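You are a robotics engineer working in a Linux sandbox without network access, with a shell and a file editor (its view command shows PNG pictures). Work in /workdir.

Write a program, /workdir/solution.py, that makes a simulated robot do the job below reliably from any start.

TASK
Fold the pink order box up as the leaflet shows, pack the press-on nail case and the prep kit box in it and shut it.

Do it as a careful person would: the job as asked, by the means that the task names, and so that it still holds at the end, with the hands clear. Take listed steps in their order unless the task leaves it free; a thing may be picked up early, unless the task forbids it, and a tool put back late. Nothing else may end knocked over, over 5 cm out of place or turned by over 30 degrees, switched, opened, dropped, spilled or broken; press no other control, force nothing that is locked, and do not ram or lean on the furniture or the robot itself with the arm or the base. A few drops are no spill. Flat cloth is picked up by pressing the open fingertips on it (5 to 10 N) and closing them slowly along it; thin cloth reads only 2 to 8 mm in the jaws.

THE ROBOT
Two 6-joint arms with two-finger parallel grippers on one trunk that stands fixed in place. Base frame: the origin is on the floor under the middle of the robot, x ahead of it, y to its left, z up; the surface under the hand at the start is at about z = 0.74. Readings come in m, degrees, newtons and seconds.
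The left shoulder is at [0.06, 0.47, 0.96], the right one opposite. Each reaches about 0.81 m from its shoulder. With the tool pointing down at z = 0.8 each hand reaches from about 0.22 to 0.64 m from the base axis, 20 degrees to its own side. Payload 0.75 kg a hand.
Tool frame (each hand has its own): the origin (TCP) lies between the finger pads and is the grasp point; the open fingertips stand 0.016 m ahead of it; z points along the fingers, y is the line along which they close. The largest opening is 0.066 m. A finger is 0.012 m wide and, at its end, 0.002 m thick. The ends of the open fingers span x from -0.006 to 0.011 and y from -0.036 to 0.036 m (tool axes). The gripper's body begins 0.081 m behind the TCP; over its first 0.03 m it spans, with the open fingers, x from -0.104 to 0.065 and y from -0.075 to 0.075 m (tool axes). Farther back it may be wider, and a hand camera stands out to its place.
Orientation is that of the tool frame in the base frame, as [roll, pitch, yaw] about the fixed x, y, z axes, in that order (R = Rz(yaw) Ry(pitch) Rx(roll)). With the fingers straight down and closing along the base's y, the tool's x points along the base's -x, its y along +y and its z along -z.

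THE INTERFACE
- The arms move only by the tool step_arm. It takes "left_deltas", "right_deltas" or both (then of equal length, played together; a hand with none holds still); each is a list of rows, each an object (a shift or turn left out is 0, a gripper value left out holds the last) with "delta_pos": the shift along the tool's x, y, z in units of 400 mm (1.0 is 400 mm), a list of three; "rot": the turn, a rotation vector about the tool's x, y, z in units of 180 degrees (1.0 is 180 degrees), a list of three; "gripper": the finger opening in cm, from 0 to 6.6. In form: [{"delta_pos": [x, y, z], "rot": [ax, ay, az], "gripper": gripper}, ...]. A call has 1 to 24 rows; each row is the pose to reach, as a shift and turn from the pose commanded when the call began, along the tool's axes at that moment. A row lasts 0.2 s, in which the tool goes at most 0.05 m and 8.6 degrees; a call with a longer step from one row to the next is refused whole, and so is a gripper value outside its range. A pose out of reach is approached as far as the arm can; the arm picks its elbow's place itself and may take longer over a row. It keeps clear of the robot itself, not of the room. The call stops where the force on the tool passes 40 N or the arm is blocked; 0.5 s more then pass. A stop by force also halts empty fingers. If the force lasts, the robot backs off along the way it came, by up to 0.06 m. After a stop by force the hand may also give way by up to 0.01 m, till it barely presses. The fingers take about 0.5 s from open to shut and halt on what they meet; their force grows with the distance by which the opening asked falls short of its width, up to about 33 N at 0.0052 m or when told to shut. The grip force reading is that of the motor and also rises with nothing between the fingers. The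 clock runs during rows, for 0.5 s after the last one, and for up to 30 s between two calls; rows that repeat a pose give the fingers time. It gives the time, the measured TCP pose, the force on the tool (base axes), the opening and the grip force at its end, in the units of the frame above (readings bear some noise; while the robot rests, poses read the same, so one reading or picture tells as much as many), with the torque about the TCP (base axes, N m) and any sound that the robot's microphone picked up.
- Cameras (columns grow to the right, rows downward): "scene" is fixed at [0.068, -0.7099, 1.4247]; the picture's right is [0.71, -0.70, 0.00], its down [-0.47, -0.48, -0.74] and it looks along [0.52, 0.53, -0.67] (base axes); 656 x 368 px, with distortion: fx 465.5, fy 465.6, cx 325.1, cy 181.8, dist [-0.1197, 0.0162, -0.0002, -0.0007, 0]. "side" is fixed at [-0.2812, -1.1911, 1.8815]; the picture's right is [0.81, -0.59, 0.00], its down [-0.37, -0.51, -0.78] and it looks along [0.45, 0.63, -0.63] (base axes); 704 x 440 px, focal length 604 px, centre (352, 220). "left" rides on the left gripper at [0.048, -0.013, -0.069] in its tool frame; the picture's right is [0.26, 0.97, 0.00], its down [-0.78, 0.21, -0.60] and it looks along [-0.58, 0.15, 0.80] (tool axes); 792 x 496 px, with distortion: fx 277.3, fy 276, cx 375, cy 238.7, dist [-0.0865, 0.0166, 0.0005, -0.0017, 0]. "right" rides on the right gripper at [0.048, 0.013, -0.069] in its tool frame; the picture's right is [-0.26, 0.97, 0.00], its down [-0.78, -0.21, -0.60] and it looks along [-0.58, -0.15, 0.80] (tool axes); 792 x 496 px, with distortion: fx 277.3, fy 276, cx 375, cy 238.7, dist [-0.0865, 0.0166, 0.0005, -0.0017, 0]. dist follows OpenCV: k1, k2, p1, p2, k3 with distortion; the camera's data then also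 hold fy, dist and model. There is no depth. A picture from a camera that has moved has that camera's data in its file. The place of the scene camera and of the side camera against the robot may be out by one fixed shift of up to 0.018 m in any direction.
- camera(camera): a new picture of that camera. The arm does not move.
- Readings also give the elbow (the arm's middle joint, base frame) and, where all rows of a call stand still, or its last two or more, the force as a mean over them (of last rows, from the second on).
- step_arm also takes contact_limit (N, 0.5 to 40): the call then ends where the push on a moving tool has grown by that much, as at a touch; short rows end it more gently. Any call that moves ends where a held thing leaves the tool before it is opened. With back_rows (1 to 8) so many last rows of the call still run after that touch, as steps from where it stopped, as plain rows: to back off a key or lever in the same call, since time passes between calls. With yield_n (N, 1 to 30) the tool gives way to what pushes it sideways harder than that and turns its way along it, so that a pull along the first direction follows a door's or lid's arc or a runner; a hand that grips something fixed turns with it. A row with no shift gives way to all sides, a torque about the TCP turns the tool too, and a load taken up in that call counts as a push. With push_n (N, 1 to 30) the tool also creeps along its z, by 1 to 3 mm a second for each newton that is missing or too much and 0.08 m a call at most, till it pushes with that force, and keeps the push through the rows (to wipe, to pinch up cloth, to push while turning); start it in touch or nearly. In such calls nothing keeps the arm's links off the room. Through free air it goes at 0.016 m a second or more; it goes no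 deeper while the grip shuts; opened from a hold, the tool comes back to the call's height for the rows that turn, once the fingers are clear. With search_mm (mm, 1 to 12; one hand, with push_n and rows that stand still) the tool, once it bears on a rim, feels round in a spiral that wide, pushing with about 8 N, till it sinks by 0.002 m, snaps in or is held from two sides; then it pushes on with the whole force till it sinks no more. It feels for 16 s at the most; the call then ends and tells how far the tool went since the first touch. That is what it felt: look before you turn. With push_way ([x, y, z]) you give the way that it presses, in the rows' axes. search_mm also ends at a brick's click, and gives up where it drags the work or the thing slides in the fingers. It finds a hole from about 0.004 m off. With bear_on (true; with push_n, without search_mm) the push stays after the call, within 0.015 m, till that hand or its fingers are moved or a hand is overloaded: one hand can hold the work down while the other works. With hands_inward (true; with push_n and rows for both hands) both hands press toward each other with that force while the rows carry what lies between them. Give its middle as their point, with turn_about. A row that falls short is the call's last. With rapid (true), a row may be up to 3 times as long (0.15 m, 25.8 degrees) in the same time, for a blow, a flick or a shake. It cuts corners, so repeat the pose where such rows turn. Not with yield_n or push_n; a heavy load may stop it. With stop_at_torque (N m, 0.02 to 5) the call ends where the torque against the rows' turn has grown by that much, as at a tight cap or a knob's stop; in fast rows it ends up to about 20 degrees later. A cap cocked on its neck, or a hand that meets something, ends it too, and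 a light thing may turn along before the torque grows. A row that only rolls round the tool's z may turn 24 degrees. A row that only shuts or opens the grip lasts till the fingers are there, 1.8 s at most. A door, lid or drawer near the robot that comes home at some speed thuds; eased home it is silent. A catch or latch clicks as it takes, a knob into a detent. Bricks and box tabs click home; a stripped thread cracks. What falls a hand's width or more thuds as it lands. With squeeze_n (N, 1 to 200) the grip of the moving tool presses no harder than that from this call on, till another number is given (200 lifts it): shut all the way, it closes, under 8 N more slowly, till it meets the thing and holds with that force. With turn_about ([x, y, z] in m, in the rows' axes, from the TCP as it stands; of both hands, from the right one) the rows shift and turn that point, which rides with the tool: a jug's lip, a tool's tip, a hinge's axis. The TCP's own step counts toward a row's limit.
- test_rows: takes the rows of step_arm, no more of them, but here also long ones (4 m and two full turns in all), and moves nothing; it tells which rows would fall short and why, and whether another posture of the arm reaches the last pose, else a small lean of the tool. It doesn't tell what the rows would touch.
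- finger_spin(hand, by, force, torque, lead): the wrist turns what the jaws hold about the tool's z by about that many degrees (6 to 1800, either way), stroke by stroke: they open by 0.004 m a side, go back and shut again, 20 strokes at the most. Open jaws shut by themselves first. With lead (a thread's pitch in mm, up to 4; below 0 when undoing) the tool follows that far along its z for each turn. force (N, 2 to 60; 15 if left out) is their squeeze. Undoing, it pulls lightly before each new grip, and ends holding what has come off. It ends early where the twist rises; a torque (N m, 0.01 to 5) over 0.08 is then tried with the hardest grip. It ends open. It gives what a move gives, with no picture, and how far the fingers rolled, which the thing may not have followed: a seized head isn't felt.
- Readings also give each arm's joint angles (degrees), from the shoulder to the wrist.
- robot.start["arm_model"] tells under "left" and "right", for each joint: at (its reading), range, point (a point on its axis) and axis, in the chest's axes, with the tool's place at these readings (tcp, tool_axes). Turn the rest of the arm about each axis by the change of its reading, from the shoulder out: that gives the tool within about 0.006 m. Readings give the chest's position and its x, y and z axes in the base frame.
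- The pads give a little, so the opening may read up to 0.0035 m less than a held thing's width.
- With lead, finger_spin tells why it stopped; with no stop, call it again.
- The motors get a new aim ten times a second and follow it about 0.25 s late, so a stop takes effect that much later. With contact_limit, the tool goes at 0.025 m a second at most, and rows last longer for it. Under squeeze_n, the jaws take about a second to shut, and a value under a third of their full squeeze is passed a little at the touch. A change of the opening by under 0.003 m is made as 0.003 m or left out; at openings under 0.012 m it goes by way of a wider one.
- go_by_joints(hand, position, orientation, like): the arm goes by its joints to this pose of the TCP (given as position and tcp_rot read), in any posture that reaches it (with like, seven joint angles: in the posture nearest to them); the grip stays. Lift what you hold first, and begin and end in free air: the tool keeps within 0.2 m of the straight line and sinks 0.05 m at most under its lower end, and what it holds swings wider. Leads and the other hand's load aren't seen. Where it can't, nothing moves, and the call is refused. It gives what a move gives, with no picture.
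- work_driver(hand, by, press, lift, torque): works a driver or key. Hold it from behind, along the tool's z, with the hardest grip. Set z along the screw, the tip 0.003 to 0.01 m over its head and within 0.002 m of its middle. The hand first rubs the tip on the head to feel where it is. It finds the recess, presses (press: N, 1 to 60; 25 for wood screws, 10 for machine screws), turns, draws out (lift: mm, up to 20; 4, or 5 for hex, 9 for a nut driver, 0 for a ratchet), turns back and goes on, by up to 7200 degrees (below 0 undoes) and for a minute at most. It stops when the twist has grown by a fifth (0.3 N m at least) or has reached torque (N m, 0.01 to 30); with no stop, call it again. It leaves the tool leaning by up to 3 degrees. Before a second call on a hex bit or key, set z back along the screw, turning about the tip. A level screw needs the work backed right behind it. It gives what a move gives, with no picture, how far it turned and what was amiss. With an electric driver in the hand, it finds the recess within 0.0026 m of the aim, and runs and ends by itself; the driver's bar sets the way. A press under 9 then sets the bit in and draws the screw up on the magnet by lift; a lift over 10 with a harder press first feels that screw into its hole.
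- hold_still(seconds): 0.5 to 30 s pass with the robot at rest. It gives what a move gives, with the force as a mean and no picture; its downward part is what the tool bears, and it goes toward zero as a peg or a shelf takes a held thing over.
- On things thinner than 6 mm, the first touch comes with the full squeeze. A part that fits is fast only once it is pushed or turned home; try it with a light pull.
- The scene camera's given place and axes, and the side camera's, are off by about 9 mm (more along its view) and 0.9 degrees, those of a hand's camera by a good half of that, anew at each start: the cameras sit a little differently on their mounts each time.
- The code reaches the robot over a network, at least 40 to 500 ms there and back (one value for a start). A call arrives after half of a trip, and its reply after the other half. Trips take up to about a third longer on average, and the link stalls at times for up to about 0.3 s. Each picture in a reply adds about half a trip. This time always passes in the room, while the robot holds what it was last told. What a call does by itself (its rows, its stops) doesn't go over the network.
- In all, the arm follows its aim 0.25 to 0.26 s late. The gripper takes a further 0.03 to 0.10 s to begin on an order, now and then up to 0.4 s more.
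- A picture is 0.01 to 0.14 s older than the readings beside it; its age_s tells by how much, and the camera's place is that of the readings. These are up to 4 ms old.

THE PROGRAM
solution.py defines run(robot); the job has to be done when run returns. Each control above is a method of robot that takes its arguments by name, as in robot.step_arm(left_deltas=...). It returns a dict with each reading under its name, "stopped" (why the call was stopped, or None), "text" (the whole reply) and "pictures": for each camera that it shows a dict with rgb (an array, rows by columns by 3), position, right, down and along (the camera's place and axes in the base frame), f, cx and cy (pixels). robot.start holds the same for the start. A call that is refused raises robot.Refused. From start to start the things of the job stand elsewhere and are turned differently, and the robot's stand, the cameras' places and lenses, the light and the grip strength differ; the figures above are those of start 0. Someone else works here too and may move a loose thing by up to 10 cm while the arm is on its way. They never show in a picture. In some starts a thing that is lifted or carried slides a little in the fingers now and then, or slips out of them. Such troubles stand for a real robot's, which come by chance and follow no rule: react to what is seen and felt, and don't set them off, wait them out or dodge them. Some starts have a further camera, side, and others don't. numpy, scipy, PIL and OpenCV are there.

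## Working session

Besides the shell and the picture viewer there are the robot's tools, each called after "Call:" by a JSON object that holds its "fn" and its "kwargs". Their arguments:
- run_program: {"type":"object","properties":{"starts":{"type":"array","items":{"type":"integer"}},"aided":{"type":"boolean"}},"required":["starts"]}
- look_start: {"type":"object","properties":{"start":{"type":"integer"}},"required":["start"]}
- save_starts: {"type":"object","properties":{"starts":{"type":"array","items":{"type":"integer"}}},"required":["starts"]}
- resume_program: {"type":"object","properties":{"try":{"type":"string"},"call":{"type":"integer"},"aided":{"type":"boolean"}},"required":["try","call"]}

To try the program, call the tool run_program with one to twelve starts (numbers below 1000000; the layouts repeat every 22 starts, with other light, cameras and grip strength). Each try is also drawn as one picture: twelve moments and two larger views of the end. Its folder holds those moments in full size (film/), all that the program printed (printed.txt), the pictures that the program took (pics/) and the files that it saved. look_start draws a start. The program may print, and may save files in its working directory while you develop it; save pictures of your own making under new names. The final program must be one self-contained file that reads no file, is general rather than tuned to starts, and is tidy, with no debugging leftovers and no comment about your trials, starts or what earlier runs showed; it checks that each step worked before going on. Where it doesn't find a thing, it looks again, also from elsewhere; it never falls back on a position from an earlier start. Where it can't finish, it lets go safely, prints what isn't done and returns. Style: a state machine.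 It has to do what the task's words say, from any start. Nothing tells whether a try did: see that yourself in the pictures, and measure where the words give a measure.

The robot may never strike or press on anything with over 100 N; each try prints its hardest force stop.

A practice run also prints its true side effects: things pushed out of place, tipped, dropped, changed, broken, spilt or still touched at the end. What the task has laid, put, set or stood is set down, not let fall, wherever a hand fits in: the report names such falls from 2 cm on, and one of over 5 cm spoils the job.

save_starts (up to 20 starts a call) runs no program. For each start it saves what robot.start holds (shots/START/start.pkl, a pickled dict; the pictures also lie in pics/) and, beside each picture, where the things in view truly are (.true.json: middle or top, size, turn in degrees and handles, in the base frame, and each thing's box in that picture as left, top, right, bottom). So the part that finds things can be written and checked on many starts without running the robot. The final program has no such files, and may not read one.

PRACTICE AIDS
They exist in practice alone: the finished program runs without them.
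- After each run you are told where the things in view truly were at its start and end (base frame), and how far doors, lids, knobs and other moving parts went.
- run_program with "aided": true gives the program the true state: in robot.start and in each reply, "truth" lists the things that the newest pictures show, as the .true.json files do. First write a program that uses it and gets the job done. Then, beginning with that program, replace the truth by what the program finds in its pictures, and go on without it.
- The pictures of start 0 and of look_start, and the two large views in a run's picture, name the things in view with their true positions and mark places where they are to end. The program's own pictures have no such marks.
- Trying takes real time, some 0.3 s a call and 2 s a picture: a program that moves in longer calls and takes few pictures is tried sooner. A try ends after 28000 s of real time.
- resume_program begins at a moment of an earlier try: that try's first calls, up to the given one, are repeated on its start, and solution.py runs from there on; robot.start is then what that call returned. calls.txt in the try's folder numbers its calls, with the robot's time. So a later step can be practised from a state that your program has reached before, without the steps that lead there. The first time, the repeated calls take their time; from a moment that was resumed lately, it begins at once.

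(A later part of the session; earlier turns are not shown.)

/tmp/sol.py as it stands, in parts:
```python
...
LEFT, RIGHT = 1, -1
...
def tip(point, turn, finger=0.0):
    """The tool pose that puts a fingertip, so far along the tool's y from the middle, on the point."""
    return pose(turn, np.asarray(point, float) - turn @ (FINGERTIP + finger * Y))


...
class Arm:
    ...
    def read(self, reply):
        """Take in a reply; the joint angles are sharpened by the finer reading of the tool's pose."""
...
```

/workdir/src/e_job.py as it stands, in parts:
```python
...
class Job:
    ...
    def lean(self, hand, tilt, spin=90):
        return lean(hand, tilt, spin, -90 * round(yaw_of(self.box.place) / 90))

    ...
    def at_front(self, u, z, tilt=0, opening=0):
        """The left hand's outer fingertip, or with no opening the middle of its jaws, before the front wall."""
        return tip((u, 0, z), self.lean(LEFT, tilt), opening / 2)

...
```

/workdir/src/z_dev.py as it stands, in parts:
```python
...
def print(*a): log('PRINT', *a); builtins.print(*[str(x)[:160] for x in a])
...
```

```bash
cd /workdir; cat src/b_vision.py src/c_things.py
```

```text
# ---------------------------------------------------------------- pictures

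class View:
    """A picture, the pose of its camera in the table frame and how far that pose may be out."""

    def __init__(self, picture, slack=(9.0, 1.0)):
        self.focal = np.array([picture["f"], picture.get("fy", picture["f"])])
        self.centre = np.array([picture["cx"], picture["cy"]])
        self.distortion = picture.get("dist", np.zeros(5))
        axes = np.column_stack([picture["right"], picture["down"], picture["along"]])
        self.camera = pose(Rotation.from_matrix(axes).as_matrix(), np.array(picture["position"]) * 1000 - TABLE_TOP)
        self.slack = slack
        self.colour = cv2.GaussianBlur(np.asarray(picture["rgb"], np.float32), (0, 0), 0.6)
        self.light = self.colour.mean(2)
        self.magenta = self.colour @ np.float32([1, -2, 1])     # a warm or cold cast hardly changes it
        self.pink = 3 * self.magenta / (np.minimum(self.light, 130) + 30)      # about 1 on the card, 0 on the table

    def moved(self, camera):
        other = copy.copy(self)
        other.camera = camera
        return other

    def project(self, points):
        """Pixels of the points, and which of them lie in the picture."""
        local = apply(inverse(self.camera), points)
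        x, y = np.moveaxis(local[..., :2] / np.maximum(local[..., 2:], 1e-3), -1, 0)
        k1, k2, p1, p2, k3 = self.distortion
        r2 = np.minimum(x * x + y * y, 4)
        gain = 1 + r2 * (k1 + r2 * (k2 + r2 * k3))
        pixels = np.stack([x * gain + 2 * p1 * x * y + p2 * (r2 + 2 * x * x),
                           y * gain + 2 * p2 * x * y + p1 * (r2 + 2 * y * y)], -1) * self.focal + self.centre
        inside = (pixels > 4).all(-1) & (pixels < np.array(self.light.shape[::-1]) - 5).all(-1)
        return pixels, inside & (r2 < 4) & (local[..., 2] > 15)

    def slopes(self, points, normals):
        """How far each point's pixel moves along its normal for a mm along each axis."""
        pixels = self.project(points[:, None] + np.vstack([np.zeros(3), np.eye(3) * 0.1]))[0]
        return np.einsum("pak,pk->pa", pixels[:, 1:] - pixels[:, :1], normals) / 0.1

    @staticmethod
    def sample(image, pixels):
        pixels = np.clip(pixels, -9, 9999).astype(np.float32)
        return cv2.remap(image, pixels, None, cv2.INTER_LINEAR, borderMode=cv2.BORDER_REPLICATE)

    def plan(self, image, grid, height=0.0):
        """The image as seen from straight above on a level plane; zero where it shows nothing."""
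        pixels, inside = self.project(grid.points(height))
        return (self.sample(image, pixels).T * inside.T).T


class Grid:
    """A raster on the table: columns along x, rows along y."""

    def __init__(self, centre, reach, cell):
        self.cell = cell
        self.middle = int(reach / cell)
        self.corner = np.array(centre[:2], float) - self.middle * cell
        self.shape = (2 * self.middle + 1,) * 2

    def points(self, height):
        rows, columns = np.indices(self.shape)
        return np.dstack([self.corner[0] + columns * self.cell, self.corner[1] + rows * self.cell,
                          np.full(self.shape, height)])

    def paint(self, canvas, polygon, value):
        cells = np.round((polygon[:, :2] - self.corner) / self.cell * 16).astype(np.int32)
        cv2.fillConvexPoly(canvas, cells, value, shift=4)

    def slide(self, evidence, pattern, reach):
        """Match of the pattern with the evidence for every shift up to reach."""
        margin = int(reach / self.cell)
        padded = cv2.copyMakeBorder(evidence, *[margin] * 4, cv2.BORDER_CONSTANT, value=0)
        return cv2.matchTemplate(padded, pattern, cv2.TM_CCORR)

    def peak(self, match):
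        """The best match and its shift."""
        _, best, _, cell = cv2.minMaxLoc(match)
        return best, (np.array(cell) - np.array(match.shape[::-1]) // 2) * self.cell


def summit(scores, steps):
    """Height and place, finer than a step, of the highest score in each row."""
    rows = np.arange(len(scores))
    best = np.clip(scores.argmax(1), 1, scores.shape[1] - 2)
    before, top, after = (scores[rows, best + k] for k in (-1, 0, 1))
    fine = np.clip((before - after) / np.minimum(before - 2 * top + after, -1e-6), -1, 1)
    return top, steps[best] + fine * (steps[1] - steps[0]) / 2


def camera_mount(view, mount, opening):
    """The hand camera's pose in the tool frame, corrected by where it sees the fingertips."""
    points, ways, signs = [], [], []
    for side in (1, -1):
        near, far, outer = (np.array([x, side * (opening / 2 + y), 16])
                            for x, y in ((8.3, -0.44), (-1.35, -0.44), (8.3, 1.8)))
        for start, way, parts, sign in ((near, far - near, (0.2, 0.8), side),
                                        (outer, np.array([0.207, 0.415 * side, -1]), (2, 22), -side),
                                        (far, np.array([-0.35, 0.094 * side, -1]), (2, 22), side)):
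            points += [start + way * part for part in np.linspace(*parts, 8)]
            ways += [way] * 8
            signs += [sign] * 8
    points = np.array(points)
    view = view.moved(mount)
    along = unit(view.project(points + 0.01 * np.array(ways))[0] - view.project(points)[0])
    normals = along[:, ::-1] * [-1, 1] * np.array(signs)[:, None]

    shifts = np.stack(np.meshgrid(*[np.arange(-10, 10.1, 0.8)] * 3), -1).reshape(-1, 3)
    pixels = view.project(points - shifts[:, None])[0]
    brightness = np.log(view.light + 15)
    contrast = view.sample(brightness, pixels + 2 * normals) - view.sample(brightness, pixels - 2 * normals)
    mount = shift(*shifts[np.clip(contrast, -0.2, 0.7).mean(1).argmax()]) @ mount
    steps = np.arange(-5, 5.01, 0.25)
    for _ in range(4):
        view = view.moved(mount)
        profile = view.sample(view.light, view.project(points)[0][:, None] + normals[:, None] * steps[:, None])
        height, miss = summit(profile[:, 8:] - profile[:, :-8], steps[4:-4])
        slopes = -view.slopes(points, normals)
        weighted = slopes.T * (height > 15) / (1 + (miss / 0.8) ** 2)
        mount = shift(*np.linalg.solve(weighted @ slopes + 0.01 * np.eye(3), weighted @ miss)) @ mount
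    return mount, (height > 15).mean()


# ---------------------------------------------------------------- seeing the box

class Outline:
    """Points along the card's cut edges and folds, and the panels as screens that hide them."""

    def __init__(self):
        names = list(PANELS)
        self.polygons, rows = [], []
        self.borders = np.tile([0.0, 0.0, -1.0], (len(names), 8, 1))
        self.moves = np.zeros((len(names), len(HINGES)), bool)
        for index, (name, panel) in enumerate(PANELS.items()):
            corners = np.array(panel.hinge + panel.corners + sum(panel.cuts, []), np.float32)
            hull = cv2.convexHull(corners)[:, 0].astype(float)
            middle = hull.mean(0)
            self.polygons.append(on_card(hull))
            for k, (start, end) in enumerate(zip(hull, np.roll(hull, 1, 0))):
                out = self.outward(start, end, middle)
                self.borders[index, k] = *out, -out @ start
            lines = [(pair, index) for cut in panel.cuts for pair in zip(cut, cut[1:])]
            if panel.parent:
                parent = names.index(panel.parent)
                self.moves[index] = self.moves[parent]
                self.moves[index, index - 1] = True
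                lines.append((panel.hinge, parent))
            for line, neighbour in lines:
                start, end = np.array(line, float)
                length = np.linalg.norm(end - start)
                for distance in np.linspace(3, length - 3, int(length / 6) + 1) if length > 12 else ():
                    rows.append((start + (end - start) * distance / length,
                                 self.outward(start, end, middle), index, neighbour))
        places, outs, self.panel, self.neighbour = map(np.array, zip(*rows))
        self.points, self.outs = on_card(places), np.c_[outs, np.zeros(len(outs))]
        self.fold = self.panel != self.neighbour
        self.fluted = ~self.fold & (np.abs(self.outs[:, 1]) > 0.3)     # these edges show the pale core

    @staticmethod
    def outward(start, end, middle):
        normal = unit((end - start)[::-1] * [1, -1])
        return normal * np.sign(normal @ (start - middle))

    def hidden(self, frames, eye, points, chosen):
        turns, places = frames[:, :3, :3], frames[:, None, :3, 3]
        ends, start = (points - places) @ turns, (eye - places) @ turns
        part = (HALF_CARD - start[..., 2]) / (ends[..., 2] - start[..., 2] + 1e-9)
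        hits = start + (ends - start) * part[..., None]
        hits[..., 2] = 1
        within = (hits @ self.borders.transpose(0, 2, 1)).max(2) < 0
        return (within & (part > 0) & ((1 - part) * np.linalg.norm(points - eye, axis=1) > 2 + self.fold[chosen])).any(0)

    def trace(self, view, frames, steps, chosen):
        """Score, at these steps across each visible edge point, how much the picture looks like that edge."""
        turns = frames[self.panel[chosen], :3, :3]
        points = np.einsum("pij,pj->pi", turns, self.points[chosen]) + frames[self.panel[chosen], :3, 3]
        eye = view.camera[:3, 3]
        pixels, inside = view.project(points)
        seen = inside & ~self.hidden(frames, eye, points, chosen)
        chosen, turns, points, pixels = chosen[seen], turns[seen], points[seen], pixels[seen]
        if not len(chosen):
            return chosen, points, pixels, pixels, np.zeros((0, len(steps)))
        outs, faces = np.einsum("pij,pj->pi", turns, self.outs[chosen]), turns[:, :, 2]
        along = unit(view.project(points + np.cross(faces, outs))[0] - pixels)
        normals = along[:, ::-1] * [-1, 1]
        slopes = view.slopes(points, normals)
        sign = np.where((slopes * outs).sum(1) < 0, -1, 1)[:, None]
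        normals, slopes = normals * sign, slopes * sign

        fold, fluted = self.fold[chosen], self.fluted[chosen]
        others = np.einsum("pij,pj->pi", frames[self.neighbour[chosen], :3, :3], self.outs[chosen])
        facing = np.sign(((eye - points) * faces).sum(1))
        crease = fold & ((others * outs).sum(1) > cos(15)) & (facing > 0)
        rim = ~fold | ((slopes * others).sum(1) < 0)
        surface = HALF_CARD * facing * (slopes * faces).sum(1)
        start = np.select([crease | fluted, fold], [surface, HALF_CARD * np.linalg.norm(slopes, axis=1)], np.abs(surface))

        def across(image, distance, origin=start):
            return view.sample(image, pixels[:, None] + normals[:, None] * (origin[:, None] + steps + distance)[..., None])

        inner, outer = across(view.pink, -3), across(view.pink, 4)
        off_card = (inner > 0.45) & (outer < 0.45) & (across(view.light, 4) > 32)
        drop = (across(view.magenta, -1) - across(view.magenta, 1)) * off_card
        flanks = np.minimum(inner, outer)
        core = 30 * (flanks - across(view.pink, 0, 0 * start)) * (flanks > 0.45)
        groove = 3 * ((across(view.light, -3) + across(view.light, 3)) / 2 - across(view.light, 0)) * (flanks > 0.45)
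        scores = np.maximum.reduce([drop * rim[:, None], core * fluted[:, None], groove * crease[:, None]])
        keep = rim | crease
        return chosen[keep], points[keep], pixels[keep], normals[keep], scores[keep]


OUTLINE = Outline()
EVERY_POINT = np.arange(len(OUTLINE.points))
Fit = namedtuple("Fit", "box views support share certainty")


def locate_box(views, box, reach, turn):
    """Shift and turn the box on the table to where its silhouette covers the most pink."""
    grid = Grid(box.place[:3, 3], 340 + reach, 4.0)
    plans = [view.plan((np.clip((view.pink - 0.4) / 0.2, -1, 1) * (view.light > 25)).astype(np.float32), grid)
             for view in views]
    best = (-np.inf, box)
    for yaw in np.arange(-turn, turn + 1, 3):
        turned = box.changed(place=box.place @ flat_pose(0, 0, yaw))
        polygons = [apply(frame, polygon) for frame, polygon in zip(turned.frames(), OUTLINE.polygons)]
        match = 0
        for view, plan in zip(views, plans):
            eye, pattern = view.camera[:3, 3], np.zeros(grid.shape, np.float32)
            for polygon in polygons:
                grid.paint(pattern, eye + (polygon - eye) * eye[2] / np.maximum(eye[2] - polygon[:, 2:], 20), 1)
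            match = match + grid.slide(plan, pattern, reach)
        score, move = grid.peak(match)
        if score > best[0]:
            best = (score, turned.changed(place=shift(*move) @ turned.place))
    return best[1]


def support(views, box, chosen=EVERY_POINT, blur=1.5):
    """How many of the chosen edge points the pictures bear out."""
    frames, steps = box.frames(), np.linspace(-blur, blur, 5)
    scores = [OUTLINE.trace(view, frames, steps, chosen)[4] for view in views]
    return sum(np.clip((score.max(1) - 5) / 15, 0, 1).sum() for score in scores)


def lit_points(views, box):
    """How many edge points the pictures should show; those behind the dark fingers do not count."""
    traces = [OUTLINE.trace(view, box.frames(), np.zeros(1), EVERY_POINT)[2] for view in views]
    return 1 + sum((view.sample(view.light, pixels[:, None]) > 40).sum()
                   for view, pixels in zip(views, traces) if len(pixels))


def search_hinge(views, box, name, span):
    """Try one hinge at all angles within the span."""
    chosen = EVERY_POINT[OUTLINE.moves[OUTLINE.panel, HINGES.index(name)]]
    angles = np.arange(span[0], span[1] + 1, 2.5)
    scores = [support(views, box.changed({name: angle}), chosen, 2.0) - 0.03 * abs(angle - box.angles[name])
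              for angle in angles]
    return box.changed({name: angles[np.argmax(scores)]})


def refine_box(views, box, reaches, place_slack=(15, 5), hinge_slack=4.0, lifted=False):
    """Fit the box's pose and hinges, and small corrections of the cameras, to the edges nearby."""
    def spread(millimetres, degrees):
        return [millimetres] * 3 + [np.radians(degrees)] * 3

    slack = np.array(spread(*place_slack) + [np.radians(hinge_slack)] * len(HINGES)
                     + sum((spread(*view.slack) for view in views), []))
    if not lifted:
        slack[2:5] = 0.2, 0.001, 0.001
    total, first_camera = np.zeros(len(slack)), 6 + len(HINGES)
    for reach in reaches:
        frames, steps = box.frames(), np.arange(-reach, reach + 0.01, 0.5)
        lines = np.array([apply(frame, HINGE_LINES[name]) for frame, name in zip(frames[1:], HINGES)])
        axes = unit(lines[:, 1] - lines[:, 0])
        slopes, misses = [], []
        for index, view in enumerate(views):
            chosen, points, _, normals, scores = OUTLINE.trace(view, frames, steps, EVERY_POINT)
            height, miss = summit(scores, steps)
            good = (height > 9) & ((reach <= 12) | ~OUTLINE.fold[chosen])
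            chosen, points, slope = chosen[good], points[good], view.slopes(points, normals)[good]
            rows = np.zeros((len(points), len(slack)))
            rows[:, :6] = np.c_[slope, np.cross(points - box.place[:3, 3], slope)]
            rows[:, 6:first_camera] = (np.einsum("phk,pk->ph", np.cross(axes, points[:, None] - lines[:, 0]), slope)
                                       * OUTLINE.moves[OUTLINE.panel[chosen]])
            rows[:, first_camera + 6 * index:][:, :6] = -np.c_[slope, np.cross(points - view.camera[:3, 3], slope)]
            slopes.append(rows)
            misses.append(miss[good])
        slopes, misses, step = np.vstack(slopes), np.concatenate(misses), np.zeros(len(slack))
        noise = max(reach / 3, 1.5)
        for scale in (4, 2, 1, 1):
            weighted = slopes.T / (1 + ((misses - slopes @ step) / (scale * noise / 2)) ** 2) / noise ** 2
            certainty = weighted @ slopes + np.diag(slack ** -2)
            step = np.linalg.solve(certainty, weighted @ misses - total / slack ** 2)
        total += step

        def corrected(frame, change):
            return pose(rotation(change[3:6]) @ frame[:3, :3], frame[:3, 3] + change[:3])

        turned = {name: box.angles[name] + np.degrees(change) for name, change in zip(HINGES, step[6:])}
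        box = box.changed(turned, corrected(box.place, step))
        views = [view.moved(corrected(view.camera, step[first_camera + 6 * index:])) for index, view in enumerate(views)]
    borne_out = support(views, box)
    return Fit(box, views, borne_out, borne_out / lit_points(views, box), weighted @ slopes)


def resect(view, blank):
    """Where the camera stands against the flat blank, or None; it may be tilted by some degrees more than is known."""
    def guesses():
        yield view
        for tilt in [(0, 0)] + [(size * cos(way), size * sin(way)) for size in (3, 6) for way in range(0, 360, 60)]:
            tilted = view.moved(pivot(rotation(np.radians([*tilt, 0])), view.camera[:3, 3]) @ view.camera)
            yield tilted.moved(blank.place @ inverse(locate_box([tilted], blank, 120, 15).place) @ tilted.camera)

    best = None
    for guess in guesses():
        fit = refine_box([guess], blank, (24, 20, 12, 12, 8, 5, 4, 3), (0.01, 0.01), 0.01)
        best = fit if best is None or fit.support > best.support else best
        if best.share > 0.78 and best.support > 120:
            break
    return best if best.share > 0.6 and best.support > 100 else None


def height_of(box):
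    return max(apply(frame, polygon)[:, 2].max() for frame, polygon in zip(box.frames(), OUTLINE.polygons))


def recognise_box(views, box, spans):
    """The box as the pictures show it, or None. The spans give the range of each hinge that may have turned far."""
    def fit_from(guess):
        guess = guess.changed(place=refine_box(views, guess, (20, 12, 8), hinge_slack=1.0).box.place)
        for name, span in spans.items():
            guess = search_hinge(views, guess, name, span)
        return refine_box(views, guess, (8, 5, 4, 3))

    fits = [fit_from(box), fit_from(locate_box(views, box, 120, 15))]
    best = max(fits, key=lambda fit: fit.support)
    return best.box if best.support > 80 else None


# ---------------------------------------------------------------- seeing the loose things

Kind = namedtuple("Kind", "name width length height top margin feature pattern grain threshold")


def case_pattern(x, y):
    """Ten crimson nails, shorter toward the ends of their row, on a lilac strip."""
    along = (x + 7) / (10.8 - 0.06 * np.abs(y))
    half_width = 4.2 * np.sqrt(np.clip(np.minimum(1 - np.maximum(along, 0) ** 1.6, 6 * (along + 1)), 0, 1))
    nails = (np.abs(wrap(y - 5.1, 10.2)) < half_width) & (np.abs(y) < 51)
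    return nails + 0.25 * ((np.abs(x + 7) < 16.5) & (np.abs(y) < 52))


def kit_pattern(x, y):
    return 1.0 * ((np.abs(x) < 21) & (np.abs(y) < 45))


def board_pattern(x, y):
    """A bright rim inside a dark one."""
    outside = np.maximum(np.abs(x) - 77, np.abs(y) - 82)
    return -np.sign(outside) * np.clip(1.3 - np.abs(outside) / 8, 0, 1)


def local_contrast(view):
    brightness = np.log(np.maximum(view.light, 35))
    return np.clip(brightness - cv2.GaussianBlur(brightness, (0, 0), 6), -0.06, 0.06)


CASE = Kind("nail case", 52, 112, 15, 19, 0, lambda view: np.clip(view.pink, 0, 4), case_pattern, 0.4, 0.6)
KIT = Kind("prep kit box", 42, 90, 16, 20, 8, lambda view: np.clip(-view.pink, -0.2, 1.2), kit_pattern, 0.2, 0.6)
BOARD = Kind("board", 160, 170, 6, 6, 8, local_contrast, board_pattern, 0.01, 0.3)


def likeness(image, pattern, grain):
    """Correlation of the pattern with each window of the image; contrast below the grain counts for little."""
    pattern = (pattern - pattern.mean()) / pattern.std() / pattern.size
    window = np.full_like(pattern, 1 / pattern.size)
    mean, square = (cv2.matchTemplate(layer, window, cv2.TM_CCORR) for layer in (image, image * image))
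    return cv2.matchTemplate(image, pattern, cv2.TM_CCORR) / np.sqrt(np.maximum(square - mean ** 2, 0) + grain ** 2)


def match_thing(view, feature, kind, near, reach, cell, yaws):
    half = np.array([kind.width, kind.length]) / 2 + kind.margin
    x, y = np.meshgrid(*[np.arange(-int(size / cell) - 1 / 3, int(size / cell) + 0.5, 1 / 3) * cell for size in half])
    pattern = cv2.resize(kind.pattern(x, y).astype(np.float32), None, fx=1 / 3, fy=1 / 3, interpolation=cv2.INTER_AREA)
    grid = Grid(near, np.linalg.norm(half) + reach, cell)
    plan = view.plan(feature, grid, kind.top)
    matches = []
    for yaw in yaws:
        turned = cv2.warpAffine(plan, cv2.getRotationMatrix2D((grid.middle, grid.middle), float(yaw), 1), grid.shape)
        score, move = grid.peak(likeness(turned, pattern, kind.grain))
        matches.append((score, flat_pose(*near[:2], yaw) @ shift(*move)))
    return max(matches, key=lambda match: match[0])


def find_thing(views, kind, near, reach):
    """The pose on the table of a thing that lies within reach of a point, or None."""
    matches = []
    for view in views:
        feature = kind.feature(view)
        _, rough = match_thing(view, feature, kind, near, reach, 2.5, np.arange(-90, 90, 4))
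        yaws = yaw_of(rough) + np.add.outer([0, 180], np.arange(-4, 4.1, 1)).ravel()
        matches.append(match_thing(view, feature, kind, rough[:3, 3], 12, 1.0, yaws))
    score, place = max(matches, key=lambda match: match[0])
    return place if score > kind.threshold else None
```

```bash
cd /workdir; cat dev/mk.py dev/build.py dev/cl.py; ls runs | tail -20; ls dev
```

```text
"""mk.py [resume=RUN:CALL] [stop=STATE] [truth=0/1] [maxset=N] [state=S] [hook=file]  -> dev solution.py"""
import sys,glob; sys.path.insert(0,'/workdir/dev'); import build
cfg={}
for a in sys.argv[1:]:
    k,v=a.split('=',1)
    if k=='resume':
        r,n=v.split(':'); v=glob.glob(f'/workdir/runs/{int(r):03d}_*/ck_{int(n):04d}_*.pkl')[-1]; print(v)
    if k=='hook': v=open(v).read()
    cfg[k]=int(v) if v.lstrip('-').isdigit() else v
s=build.source(True).replace('#CFG#',f'CFG.update({cfg!r})'); compile(s,'s','exec'); open('/workdir/solution.py','w').write(s)
import sys,glob
def source(dev=False):
    fs=sorted(glob.glob('/workdir/src/[a-y]_*.py'))+(['/workdir/src/z_dev.py'] if dev else [])
    return ''.join(open(f).read() for f in fs)
def load():
    import types; m=types.ModuleType('sol'); sys.modules['sol']=m; open('/tmp/sol.py','w').write(source()); exec(compile(source(),'/tmp/sol.py','exec'),m.__dict__); return m
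if __name__=='__main__': open('/workdir/solution.py','w').write(source())
"""cl.py RUN START FROM TO [hinges]: per-call table"""
from vis import *
class U(pickle.Unpickler):
    def persistent_load(s,p):
        import sol
        return {'robot':lambda n:None,'kind':lambda n:{k.name:k for k in(CASE,KIT,BOARD)}[n],'state':lambda n:State[n],'cls':lambda n:getattr(sol,n)}[p[0]](p[1])
def ld(f): return U(open(f,'rb')).load()
def rdir(r,s): return f'/workdir/runs/{int(r):03d}_start{s}'
def sh(n): return short(n) if n!='lid' else 'lid'
if __name__=='__main__':
    d=rdir(*sys.argv[1:3]); C=ld(d+'/calls.pkl'); a,b=map(int,sys.argv[3:5]); prev=None
    for c in C:
        P,A=c['box']
        if a<=c['n']<=b:
            ck=[f for f in sorted(glob.glob(d+'/ck_*.pkl')) if int(f.split('ck_')[1][:4])<=c['n']][-1]; G=ld(ck)[1]; G=np.eye(4) if G is None else G
            o=f"{c['n']} {'/'.join(w for w in c['where'][1:3] if not w.startswith('travel'))[-22:]:22} B{P[0,3]:.0f},{P[1,3]:.0f},{yaw_of(P):.0f}"
            for h in NAME:
                if prev is None or apart(c['hand'][h],prev['hand'][h])[0]>0.5 or apart(c['goal'][h],prev['goal'][h])[0]>0.5:
                    t=apply(inverse(G@P)@c['hand'][h],FINGERTIP); e=c['est'][:3,:3].T@(apply(c['hand'][h],FINGERTIP)-apply(c['goal'][h],FINGERTIP))
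                    o+=f" {NAME[h][0].upper()}({t[0]:.0f},{t[1]:.0f},{t[2]:.1f}) e({e[0]:.0f},{e[1]:.0f},{e[2]:.0f}) w{c['rep'][NAME[h]+'_gripper_width']*1000:.0f}"
            o+=' '+' '.join(f'{sh(k)}={v:.0f}' for k,v in A.items() if prev is None and abs(v)>1.5 or prev is not None and abs(v-prev['box'][1][k])>1.5)
            print(o); prev=c
048_start16
049_start16
050_start16
051_start16
052_start16
053_start16
054_start0
054_start16
054_start7
055_start0
055_start12
055_start19
055_start3
055_start7
056_start0
056_start10
056_start12
056_start16
056_start3
056_start7
__pycache__
an1.py
an2.py
an3.py
an4.py
blank.py
build.py
cal.py
cam.py
cl.py
dry.py
dry2.py
fing.py
g2.py
geo.py
geo_fit.py
h_lift.py
lib.py
mk.py
mont.py
o1.py
o10.py
o11.py
o2.py
o3.py
o4.py
o5.py
o6.py
o7.py
o8.py
o9.py
p1.py
rig.py
s1.py
s2.py
steps.py
t1.py
t2.py
t3.py
t4.py
t5.py
t6.py
t7.py
true_poses.npy
vis.py
```

```bash
cd /workdir; python3 - <<'E'
import re
p='src/e_job.py'; s=open(p).read()
s=s.replace("return tip((u, 0, z), self.lean(LEFT, tilt), opening / 2)","return tip((u, 0, z), lean(LEFT, tilt, 90, 90), opening / 2)")
open(p,'w').write(s)
p='dev/mk.py'; s=open(p).read()
s=s.replace("r,n=v.split(':'); v=glob.glob(f'/workdir/runs/{int(r):03d}_*/ck_{int(n):04d}_*.pkl')[-1]; print(v)","r,st,n=v.split(':'); v=glob.glob(f'/workdir/runs/{int(r):03d}_start{st}/ck_{int(n):04d}_*.pkl')[-1]; print(v)")
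open(p,'w').write(s)
E
for s in 16 0 7 3 12 10; do echo "== $s"; ls runs/056_start$s | grep ck_ | tr '\n' ' ' | sed 's/ck_//g; s/.pkl//g'; echo; done; cut -c1-260 runs/056_start3/log.txt | grep -v SIGHT | tail -60
```

```text
== 16
0000_SURVEY 0008_CLEAR_TABLE 0017_CLEAR_TABLE 0020_FETCH_BLANK 0028_FETCH_BLANK 0043_SIDES 0062_SIDES 0079_SIDES 0089_EARS 0115_EARS 0141_EARS 0141_FRONT_WALL 0160_FRONT_WALL 0179_FRONT_WALL 0198_FRONT_WALL 0211_FRONT_WALL 0211_INNER_WALL 0235_BACK_WALL 0235_INNER_WALL 0260_BACK_WALL 0260_WINGS 0270_WINGS 0286_WINGS 0302_PACK 0302_WINGS 0312_PACK 0314_PACK 0323_PACK 0325_PACK 0325_SHUT 0330_SHUT 0333_SHUT 0336_SHUT 0339_SHUT 0342_SHUT 
== 0
0000_SURVEY 0008_CLEAR_TABLE 0018_CLEAR_TABLE 0021_FETCH_BLANK 0031_FETCH_BLANK 0038_FETCH_BLANK 0053_SIDES 0071_SIDES 0087_SIDES 0104_SIDES 0114_EARS 0140_EARS 0166_EARS 0166_FRONT_WALL 0185_FRONT_WALL 0204_FRONT_WALL 0223_FRONT_WALL 0223_INNER_WALL 0248_BACK_WALL 0248_INNER_WALL 0273_BACK_WALL 0273_WINGS 0283_WINGS 0299_WINGS 0315_PACK 0315_WINGS 0326_PACK 0328_PACK 0337_PACK 0339_PACK 0339_SHUT 0344_SHUT 0347_SHUT 0350_SHUT 0353_SHUT 0356_SHUT 
== 7
0000_SURVEY 0008_CLEAR_TABLE 0018_CLEAR_TABLE 0021_FETCH_BLANK 0032_FETCH_BLANK 0039_FETCH_BLANK 0054_SIDES 0072_SIDES 0088_SIDES 0105_SIDES 0115_EARS 0141_EARS 0167_EARS 0167_FRONT_WALL 0186_FRONT_WALL 0205_FRONT_WALL 0205_INNER_WALL 0230_BACK_WALL 0230_INNER_WALL 0255_BACK_WALL 0255_WINGS 0265_WINGS 0281_WINGS 0297_PACK 0297_WINGS 0307_PACK 0309_PACK 0318_PACK 0320_PACK 0320_SHUT 0325_SHUT 0328_SHUT 0331_SHUT 0334_SHUT 0337_SHUT 
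== 3
0000_SURVEY 0008_CLEAR_TABLE 0018_CLEAR_TABLE 0021_FETCH_BLANK 0030_FETCH_BLANK 0038_FETCH_BLANK 0053_SIDES 0071_SIDES 0088_SIDES 0098_EARS 0124_EARS 0150_EARS 0150_FRONT_WALL 0169_FRONT_WALL 0188_FRONT_WALL 0188_INNER_WALL 0213_BACK_WALL 0213_INNER_WALL 0238_BACK_WALL 0238_WINGS 0248_WINGS 0264_WINGS 0280_PACK 0280_WINGS 0290_PACK 0292_PACK 0301_PACK 0303_PACK 0303_SHUT 0308_SHUT 0311_SHUT 0314_SHUT 0317_SHUT 0321_SHUT 
== 12
0000_SURVEY 0008_CLEAR_TABLE 0017_CLEAR_TABLE 0020_FETCH_BLANK 0030_FETCH_BLANK 0045_SIDES 0063_SIDES 0080_SIDES 0090_EARS 0116_EARS 0142_EARS 0142_FRONT_WALL 0161_FRONT_WALL 0161_INNER_WALL 0186_BACK_WALL 0186_INNER_WALL 0211_BACK_WALL 0211_WINGS 0221_WINGS 0236_WINGS 0252_PACK 0252_WINGS 0262_PACK 0264_PACK 0273_PACK 0275_PACK 0275_SHUT 0280_SHUT 0283_SHUT 0286_SHUT 0289_SHUT 0293_SHUT 
== 10
0000_SURVEY 0007_CLEAR_TABLE 0016_CLEAR_TABLE 0019_FETCH_BLANK 0029_FETCH_BLANK 0044_SIDES 0062_SIDES 0073_SIDES 0090_SIDES 0100_EARS 0126_EARS 0136_EARS 0167_EARS 0167_FRONT_WALL 0186_FRONT_WALL 0199_FRONT_WALL 0199_INNER_WALL 0225_INNER_WALL 0244_INNER_WALL 0268_INNER_WALL 0291_INNER_WALL 0314_INNER_WALL 
[88 314] STEP SIDES 3 real 490
[98 342] LOOK true (349.1 -18.9 -89.7) ls=90 rs=86 lfe=-23 rfe=-13 lbe=-23 rbe=-13 | err (0.9 1.6 0.1) iw-3 sup 653 0.5s 
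[98 342] STEP EARS 1 real 531
[124 433] LOOK true (349.1 -18.9 -88.7) ls=90 rs=88 lfe=83 rfe=84 lbe=-23 rbe=-13 | err (0.2 2.1 -0.5)  sup 628 0.7s 
[124 433] STEP EARS 2 real 699
[150 524] LOOK true (350.1 -19.9 -88.7) ls=90 rs=88 lfe=83 rfe=84 lbe=85 rbe=84 | err (0.6 1.9 -0.4) iw-3 sup 604 1.2s 
[150 524] STEP EARS 3 real 844
[150 524] STEP FRONT_WALL 1 real 844
[169 589] LOOK true (350.1 -21.9 -88.7) ls=90 rs=88 lfe=83 rfe=84 lbe=85 rbe=84 | err (0.2 2.3 -0.8) iw-3 sup 612 1.0s 
[169 589] STEP FRONT_WALL 2 real 934
[188 654] LOOK true (350.1 -23.9 -89.7) fw=39 wt=44 ls=89 rs=88 lfe=85 rfe=87 lbe=85 rbe=84 | err (1.0 1.9 -0.0) wt-23 iw+20 sup 478 1.0s 
[188 654] STEP FRONT_WALL 3 real 1038
[188 654] STEP INNER_WALL 1 real 1038
[198 686] ODD inner_wall1379 {'stopped': 'stopped in row 3 (left hand): the held thing left the tool; the commanded pose is now the measured one'}
[206 703] ODD inner_wall1385 {'heard': 'click, click'}
[213 717] LOOK true (349.1 -22.9 -88.7) fw=90 wt=80 iw=99 ls=90 rs=90 lfe=90 rfe=90 lbe=85 rbe=84 | err (1.8 2.1 -0.7) wt+16 iw-8 lfe-15 rfe-14 sup 473 1.8s 
[213 717] STEP INNER_WALL 2 real 1154
[213 717] STEP BACK_WALL 1 real 1154
[238 790] LOOK true (347.1 -25.9 -89.7) fw=90 wt=80 iw=99 bw=16 f=53 ls=90 rs=90 lfe=90 rfe=90 lbe=86 rbe=86 | err (1.8 1.9 -0.4)  sup 355 1.4s 
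[238 790] STEP BACK_WALL 2 real 1318
[238 790] STEP WINGS 1 real 1318
[248 819] LOOK true (316.0 -1.1 0.3) fw=90 wt=81 iw=98 bw=15 f=53 ls=90 rs=90 lfe=90 rfe=90 lbe=86 rbe=86 | err (1.1 -0.6 -0.9) fw+3 sup 394 0.5s 
[248 819] STEP WINGS 2 real 1362
[264 875] LOOK true (314.0 -5.1 1.3) fw=90 wt=81 iw=98 bw=14 f=53 ls=90 rs=90 lfe=90 rfe=90 lbe=85 rbe=86 lw=93 | err (1.2 -0.8 -0.8) fw+3 sup 430 0.9s 
[264 875] STEP WINGS 3 real 1459
[280 931] LOOK true (312.0 -1.1 0.3) fw=90 wt=81 iw=98 bw=13 f=53 ls=90 rs=90 lfe=90 rfe=90 lbe=85 rbe=86 lw=93 rw=92 | err (0.9 -0.8 -0.4) fw+3 rw-99 sup 421 0.6s 
[280 931] STEP WINGS 4 real 1552
[280 931] STEP PACK 1 real 1552
[283 945] FIND nail case (291.2 289.2 2.0) true (288.3 288.8 3.3)
[290 964] STEP PACK 2 real 1596
[292 967] FIND nail case (293.8 0.6 1.0) true (292.0 -0.2 1.3)
[292 967] STEP PACK 3 real 1601
[294 971] FIND prep kit box (364.7 291.6 174.0) true (362.3 289.2 -4.7)
[301 991] STEP PACK 4 real 1640
[303 993] FIND prep kit box (345.3 1.7 0.0) true (344.0 -0.9 0.3)
[303 993] STEP PACK 5 real 1643
[303 993] STEP SHUT 1 real 1643
[306 1005] ODD shut1526/turn_by_front1398/grip_front1391/reach1032/travel867 {'stopped': 'stopped in row 7 (left hand): the force on the tool passed its limit at 48 N (the readings are from after the stop); the commanded pose is now the measured one'}
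[306 1005] PRINT Setback while trying to shut the lid: stopped in row 7 (left hand): the force on the tool passed its limit at 48 N (the readings are from after the stop); the commanded pose is now the measured one
[306 1005] SETBACK at  true (310.0 -8.0 0.0) fw=90 wt=94 iw=86 bw=13 f=53 ls=90 rs=90 lfe=90 rfe=90 lbe=85 rbe=86 lw=93 rw=92
[308 1008] STEP SHUT 2 real 1664
[309 1011] ODD shut1526/turn_by_front1398/grip_front1391/reach1032/travel867 {'stopped': 'stopped in row 7 (left hand): the force on the tool passed its limit at 46 N (the readings are from after the stop); the commanded pose is now the measured one'}
[309 1011] PRINT Setback while trying to shut the lid: stopped in row 7 (left hand): the force on the tool passed its limit at 46 N (the readings are from after the stop); the commanded pose is now the measured one
[309 1011] SETBACK at  true (313.0 -11.0 -2.0) fw=90 wt=94 iw=86 bw=13 f=53 ls=90 rs=90 lfe=90 rfe=90 lbe=85 rbe=86 lw=93 rw=92
[311 1014] STEP SHUT 3 real 1675
[312 1017] ODD shut1526/turn_by_front1398/grip_front1391/reach1032/travel867 {'stopped': 'stopped in row 7 (left hand): the force on the tool passed its limit at 47 N (the readings are from after the stop); the commanded pose is now the measured one'}
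[312 1017] PRINT Setback while trying to shut the lid: stopped in row 7 (left hand): the force on the tool passed its limit at 47 N (the readings are from after the stop); the commanded pose is now the measured one
[312 1017] SETBACK at  true (316.0 -16.0 -2.0) fw=90 wt=94 iw=86 bw=13 f=53 ls=90 rs=90 lfe=90 rfe=90 lbe=85 rbe=86 lw=93 rw=92
[314 1020] STEP SHUT 4 real 1686
[315 1023] ODD shut1526/turn_by_front1398/grip_front1391/reach1032/travel867 {'stopped': 'stopped in row 7 (left hand): the force on the tool passed its limit at 46 N (the readings are from after the stop); the commanded pose is now the measured one'}
[315 1023] PRINT Setback while trying to shut the lid: stopped in row 7 (left hand): the force on the tool passed its limit at 46 N (the readings are from after the stop); the commanded pose is now the measured one
[315 1023] SETBACK at  true (320.0 -21.0 -2.0) fw=90 wt=94 iw=86 bw=13 f=53 ls=90 rs=90 lfe=90 rfe=90 lbe=85 rbe=86 lw=93 rw=92
[317 1026] STEP SHUT 5 real 1696
[319 1031] PRINT Setback while trying to shut the lid: the left hand holds 0.0 mm
[319 1031] SETBACK at  true (324.0 -23.0 -3.0) fw=90 wt=94 iw=86 bw=13 f=53 ls=90 rs=90 lfe=90 rfe=90 lbe=85 rbe=86 lw=93 rw=92
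[321 1035] STEP SHUT 6 real 1715
[323 1040] PRINT Setback while trying to shut the lid: the left hand holds 0.0 mm
[323 1040] SETBACK at  true (324.0 -23.0 -3.0) fw=90 wt=94 iw=86 bw=13 f=53 ls=90 rs=90 lfe=90 rfe=90 lbe=85 rbe=86 lw=93 rw=92
[323 1040] STOP
[323 1040] END (324.0 -23.0 -3.0) fw=90 wt=94 iw=86 bw=13 f=53 ls=90 rs=90 lfe=90 rfe=90 lbe=85 rbe=86 lw=93 rw=92 real 1722
```

```bash
cd /workdir; sed -n 300,306p runs/056_start3/calls.txt | cut -c1-200; python3 dev/mk.py resume=56:3:303 maxset=2
```

```text
300 988.3 s step_arm
301 990.7 s step_arm
302 992.8 s step_arm
303 993.3 s camera
304 996.2 s step_arm
305 1002.2 s step_arm
306 1004.7 s step_arm
/workdir/runs/056_start3/ck_0303_PACK.pkl
```

Call:
{"fn": "resume_program", "kwargs": {"try": "056_start3", "call": 303, "aided": true}}

```text
start 3: the program ran to its end; ended at 1174 s after 67 calls; force stops 0; side effects: none; picture: runs/057_start3/film.png
truly, at the start (base frame, m): pink order box middle [0.338, -0.107, 0.741], turned -92.0 degrees; press-on nail case middle [0.287, 0.19, 0.754], turned -87.0 degrees; pink order box inside top [0.34, -0.107, 0.743], turned -92.0 degrees; prep kit box middle [0.361, 0.19, 0.754], turned -95.0 degrees; pink order box right back ear middle [0.427, -0.225, 0.741], turned to 0.0 degrees (shut 90.0, open 0.0); pink order box right side middle [0.335, -0.222, 0.741], turned to -0.0 degrees (shut 90.0, open 0.0); pink order box back wall middle [0.434, -0.11, 0.741], turned to -0.0 degrees (shut 90.0, open 0.0); order board middle [0.325, 0.19, 0.743], turned -90.0 degrees; pink order box right lid wing middle [0.523, -0.216, 0.741], turned to 0.0 degrees (shut 90.0, open 0.0); pink order box lid middle [0.524, -0.113, 0.741], turned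 to -0.0 degrees (shut 90.0, open 0.0); pink order box right front ear middle [0.242, -0.219, 0.741], turned to -0.0 degrees (shut 90.0, open 0.0); pink order box front wall middle [0.243, -0.104, 0.741], turned to -0.0 degrees (shut 90.0, open 0.0); pink order box left side middle [0.342, 0.008, 0.741], turned to -0.0 degrees (shut 90.0, open 0.0); pink order box left back ear middle [0.434, 0.005, 0.741], turned to 0.0 degrees (shut 90.0, open 0.0); pink order box wall top middle [0.211, -0.103, 0.741], turned to -0.0 degrees (shut 90.0, open 0.0); pink order box left front ear middle [0.249, 0.011, 0.741], turned to -0.0 degrees (shut 90.0, open 0.0)
truly, at the end (base frame, m): pink order box middle [0.315, -0.111, 0.741], turned 179.0 degrees; press-on nail case middle [0.315, -0.082, 0.751], turned -180.0 degrees; pink order box inside top [0.315, -0.113, 0.743], turned 179.0 degrees; prep kit box middle [0.315, -0.149, 0.751], turned 180.0 degrees; pink order box wall top middle [0.315, -0.048, 0.799], turned to 81.2 degrees (shut 90.0, open 0.0); pink order box lid flap middle [0.315, -0.056, 0.783], turned to 90.7 degrees (shut 90.0, open 0.0); pink order box back wall middle [0.314, -0.179, 0.77], turned to 87.5 degrees (shut 90.0, open 0.0); pink order box front wall middle [0.315, -0.044, 0.77], turned to 89.6 degrees (shut 90.0, open 0.0); pink order box inner wall middle [0.315, -0.052, 0.771], turned to 98.0 degrees (shut 90.0, open 0.0); pink order box left back ear middle [0.371, -0.175, 0.77], turned to 89.5 degrees (shut 90.0, open 0.0); pink order box right front ear middle [0.258, -0.047, 0.77], turned to 89.6 degrees (shut 90.0, open 0.0); pink order box right back ear middle [0.257, -0.174, 0.77], turned to 89.5 degrees (shut 90.0, open 0.0);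 pink order box left front ear middle [0.373, -0.049, 0.77], turned to 89.6 degrees (shut 90.0, open 0.0); pink order box lid middle [0.315, -0.119, 0.803], turned to 88.5 degrees (shut 90.0, open 0.0); pink order box left lid wing middle [0.396, -0.115, 0.782], turned to 92.4 degrees (shut 90.0, open 0.0); pink order box right lid wing middle [0.233, -0.113, 0.782], turned to 91.4 degrees (shut 90.0, open 0.0)
truly, parts that move: pink order box right back ear turns from 90 (shut) to 0 (open) degrees: 0 at the start, -27.9 to 146.1 on the way, 89.5 at the end; pink order box right side turns from 90 (shut) to 0 (open) degrees: -0 at the start, -0 to 146.6 on the way, 89.7 at the end; pink order box back wall turns from 90 (shut) to 0 (open) degrees: -0 at the start, -1.5 to 90.5 on the way, 87.5 at the end; pink order box right lid wing turns from 90 (shut) to 0 (open) degrees: 0 at the start, 0 to 153.9 on the way, 91.4 at the end; pink order box lid turns from 90 (shut) to 0 (open) degrees: -0 at the start, -0.3 to 88.6 on the way, 88.5 at the end; pink order box right front ear turns from 90 (shut) to 0 (open) degrees: -0 at the start, -27.9 to 147.1 on the way, 89.6 at the end; pink order box front wall turns from 90 (shut) to 0 (open) degrees: -0 at the start, -0.5 to 90.6 on the way, 89.6 at the end; pink order box left side turns from 90 (shut) to 0 (open) degrees: -0 at the start, -0 to 150.8 on the way, 89.9 at the end
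The box is folded, packed and shut.
```

```bash
cd /workdir; cut -c1-260 runs/057_start3/log.txt; cat runs/057_start3/printed.txt | tail -5; cd dev; python3 cl.py 57 3 303 372
```

```text
[303 993] STEP PACK 5 real 0
[303 993] STEP SHUT 1 real 0
[316 1032] LOOK true (315.6 -114.1 -89.7) fw=90 wt=81 iw=98 bw=13 f=53 ls=90 rs=90 lfe=90 rfe=90 lbe=85 rbe=85 lw=93 rw=92 | err (1.6 0.7 -0.4)  sup 339 0.6s 
[316 1032] STEP SHUT 2 real 76
[349 1113] LOOK true (315.6 -112.1 -90.7) fw=90 wt=81 iw=98 bw=88 lid=88 f=91 ls=90 rs=90 lfe=90 rfe=90 lbe=90 rbe=90 lw=92 rw=91 | err (1.8 0.3 -0.2) f-32 lbe-6 rbe-4 sup 273 1.6s 
[349 1113] STEP SHUT 3 real 311
[349 1113] STEP TIDY 1 real 311
[353 1130] FIND board (329.2 291.5 -179.0) true (326.3 289.0 0.3)
[356 1140] STEP TIDY 2 real 352
[359 1145] FIND board (327.3 205.9 -179.0) true (323.8 203.0 0.3)
[362 1153] STEP TIDY 3 real 370
[365 1158] FIND board (328.3 197.9 179.0) true (324.8 195.0 0.3)
[370 1172] LOOK true (315.6 -112.1 -90.7) fw=90 wt=81 iw=98 bw=88 lid=88 f=91 ls=90 rs=90 lfe=90 rfe=90 lbe=90 rbe=90 lw=92 rw=91 | err (1.3 0.7 -0.2)  sup 266 0.4s 
[370 1172] PRINT The box is folded, packed and shut.
[370 1172] END (315.0 -111.0 -91.0) fw=90 wt=81 iw=98 bw=88 lid=88 f=91 ls=90 rs=90 lfe=90 rfe=90 lbe=90 rbe=90 lw=92 rw=91 real 398
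The box is folded, packed and shut.
304 y_front1397/retire1063 B307,-1,0 L(25,24,107.1) e(-1,0,-4) w66 R(7,-259,172.6) e(0,1,3) w66 fw=90 wt=81 iw=98 bw=13 f=53 ls=90 rs=90 lfe=90 rfe=90 lbe=85 rbe=86 lw=93 rw=92
305 ont1398/grip_front1391 B307,-1,0 L(-20,9,122.7) e(38,8,95) w36 
306 ont1398/grip_front1391 B307,-1,0 L(-57,1,123.1) e(1,0,95) w36 
307 ont1398/grip_front1391 B307,-1,0 L(-58,-1,29.7) e(-1,-1,2) w36 
308 ont1398/grip_front1392 B310,0,0 L(-61,-1,28.1) e(-1,-0,0) w8 
309 by_front1399/carry1282 B314,-110,-90 L(-63,-1,30.1) e(-2,0,2) w8 
310 by_front1399/carry1282 B315,-113,-90 L(-63,-0,28.5) e(0,-2,1) w8 
311 y_front1400/let_go1047 B315,-113,-90 L(-64,-1,27.1) e(2,-0,-1) w30 
312 y_front1400/let_go1048 B315,-113,-90 L(-66,-2,83.0) e(-0,-2,-5) w30 
313 _by_front1401/look1090 B315,-113,-90 L(-141,-4,171.5) e(11,-4,2) w66 
314 _by_front1401/look1090 B315,-113,-90 L(-152,-2,171.1) e(0,-2,1) w66 
317 lid1545/grip_front1391 B315,-113,-90 L(-62,0,124.1) e(-0,-1,94) w35 
318 lid1545/grip_front1391 B315,-113,-90 L(-61,0,29.4) e(0,-1,-1) w35 
319 lid1545/grip_front1392 B315,-115,-90 L(-64,0,28.1) e(0,-1,-2) w8 
320 raise_lid1546          B315,-115,-90 
321 aise_lid1547/reach1032 B315,-115,-90 R(274,-1,95.9) e(-3,0,62) w0 
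322 aise_lid1547/reach1032 B315,-115,-90 R(274,-1,34.2) e(-3,0,1) w0 
323 raise_lid1549          B315,-114,-90 L(-63,0,27.6) e(-1,-1,-2) w8 R(58,0,163.5) e(0,-0,2) w0 bw=90 lid=7
324 raise_lid1551/wait760  B315,-114,-90 
325 raise_lid1552          B315,-114,-90 R(69,1,115.7) e(-0,0,2) w0 bw=87 lbe=90
326 raise_lid1554          B315,-114,-90 R(73,1,107.0) e(-1,1,2) w20 rbe=90
327 raise_lid1554          B315,-114,-90 R(78,1,97.4) e(-1,1,2) w42 
328 raise_lid1554          B315,-114,-90 R(82,2,87.9) e(-2,1,3) w64 
329 raise_lid1555          B315,-114,-90 R(66,3,85.4) e(-0,2,2) w64 bw=90 lid=18
330 raise_lid1556          B317,-111,-90 L(-56,1,25.9) e(-4,1,-4) w25 R(69,-0,85.3) e(-1,2,2) w64 lid=15
331 raise_lid1557          B315,-117,-91 L(-66,1,59.4) e(-1,1,-0) w25 lid=18
332 raise_lid1558          B314,-114,-91 L(-63,2,59.1) e(-1,1,-1) w25 R(47,4,69.4) e(1,2,1) w64 lid=57 f=47
333 tuck_flap1565          B314,-112,-90 L(-122,2,74.6) e(0,-1,-0) w24 R(48,3,69.9) e(-0,2,2) w64 
334 tuck_flap1566          B314,-112,-90 L(-62,2,123.2) e(0,-0,1) w0 f=51
335 tuck_flap1568          B315,-114,-91 L(-61,0,112.9) e(1,0,3) w0 R(45,3,70.0) e(-1,2,2) w64 lid=59 f=65
336 tuck_flap1568          B315,-114,-91 L(-59,0,105.2) e(0,-0,2) w0 R(46,2,68.9) e(0,1,1) w64 lid=62 f=74
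337 tuck_flap1568          B315,-114,-91 L(-55,0,99.4) e(-1,0,3) w0 R(46,3,68.4) e(0,1,1) w64 lid=64 f=85
338 tuck_flap1568          B315,-114,-91 L(-52,1,91.9) e(-0,1,2) w0 R(47,3,66.8) e(2,1,1) w64 bw=86 lid=68 f=94
339 tuck_flap1568          B315,-114,-91 L(-52,1,84.1) e(-0,1,1) w0 R(46,3,64.8) e(2,2,0) w64 lid=71 f=99
340 tuck_flap1568          B315,-114,-91 L(-56,2,69.0) e(-2,1,0) w0 R(45,3,62.2) e(2,2,2) w64 lid=75 f=96
341 tuck_flap1569          B315,-111,-91 L(-64,-2,67.8) e(-0,-2,-3) w0 R(46,3,62.6) e(-0,2,3) w64 
342 tuck_flap1570          B315,-111,-91 L(-186,-2,110.7) e(0,-1,1) w0 
343 tuck_flap1572          B315,-111,-91 L(-189,-4,110.1) e(-2,-2,0) w0 R(44,3,52.5) e(-1,2,4) w65 lid=89 f=91
344 tuck_flap1573/wait760  B315,-111,-91 
345 tuck_flap1574          B315,-111,-91 R(75,2,118.4) e(-1,0,-0) w64 
346 look1090/retire1063    B315,-111,-91 L(-146,-4,170.8) e(1,-3,1) w66 R(153,3,172.4) e(-1,0,2) w64 
347 look1090/retire1063    B315,-111,-91 
350 spot1106               B315,-111,-91 L(-288,-7,189.2) e(182,7,-18) w66 
351 spot1106               B315,-111,-91 L(-470,-14,209.3) e(-0,-1,2) w66 
352 spot1106               B315,-111,-91 
354 de_board1167/slide1152 B315,-111,-91 L(-360,-29,30.7) e(2,1,4) w0 
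355 de_board1167/slide1152 B315,-111,-91 L(-361,-30,7.4) e(1,-0,0) w0 
356 de_board1167/slide1153 B315,-111,-91 L(-262,-32,7.4) e(-3,-2,0) w0 
357 spot1106               B315,-111,-91 L(-260,-30,26.7) e(-0,-0,-0) w0 
358 spot1106               B315,-111,-91 L(-369,-19,208.6) e(-0,-2,1) w66 
360 de_board1167/slide1152 B315,-111,-91 L(-278,49,29.6) e(2,0,3) w0 
361 de_board1167/slide1152 B315,-111,-91 L(-278,48,7.0) e(1,-1,0) w0 
362 de_board1167/slide1153 B315,-111,-91 L(-265,47,7.1) e(-3,-3,0) w0 
363 spot1106               B315,-111,-91 L(-263,49,23.7) e(-1,-1,-3) w0 
364 spot1106               B315,-111,-91 L(-368,-18,208.5) e(0,-1,1) w66 
366 look1090/retire1063    B315,-111,-91 L(-236,-33,186.7) e(-87,-32,17) w66 
367 look1090/retire1063    B315,-111,-91 L(-148,-2,175.2) e(0,-0,5) w66 
368 look1090/retire1063    B315,-111,-91 
```

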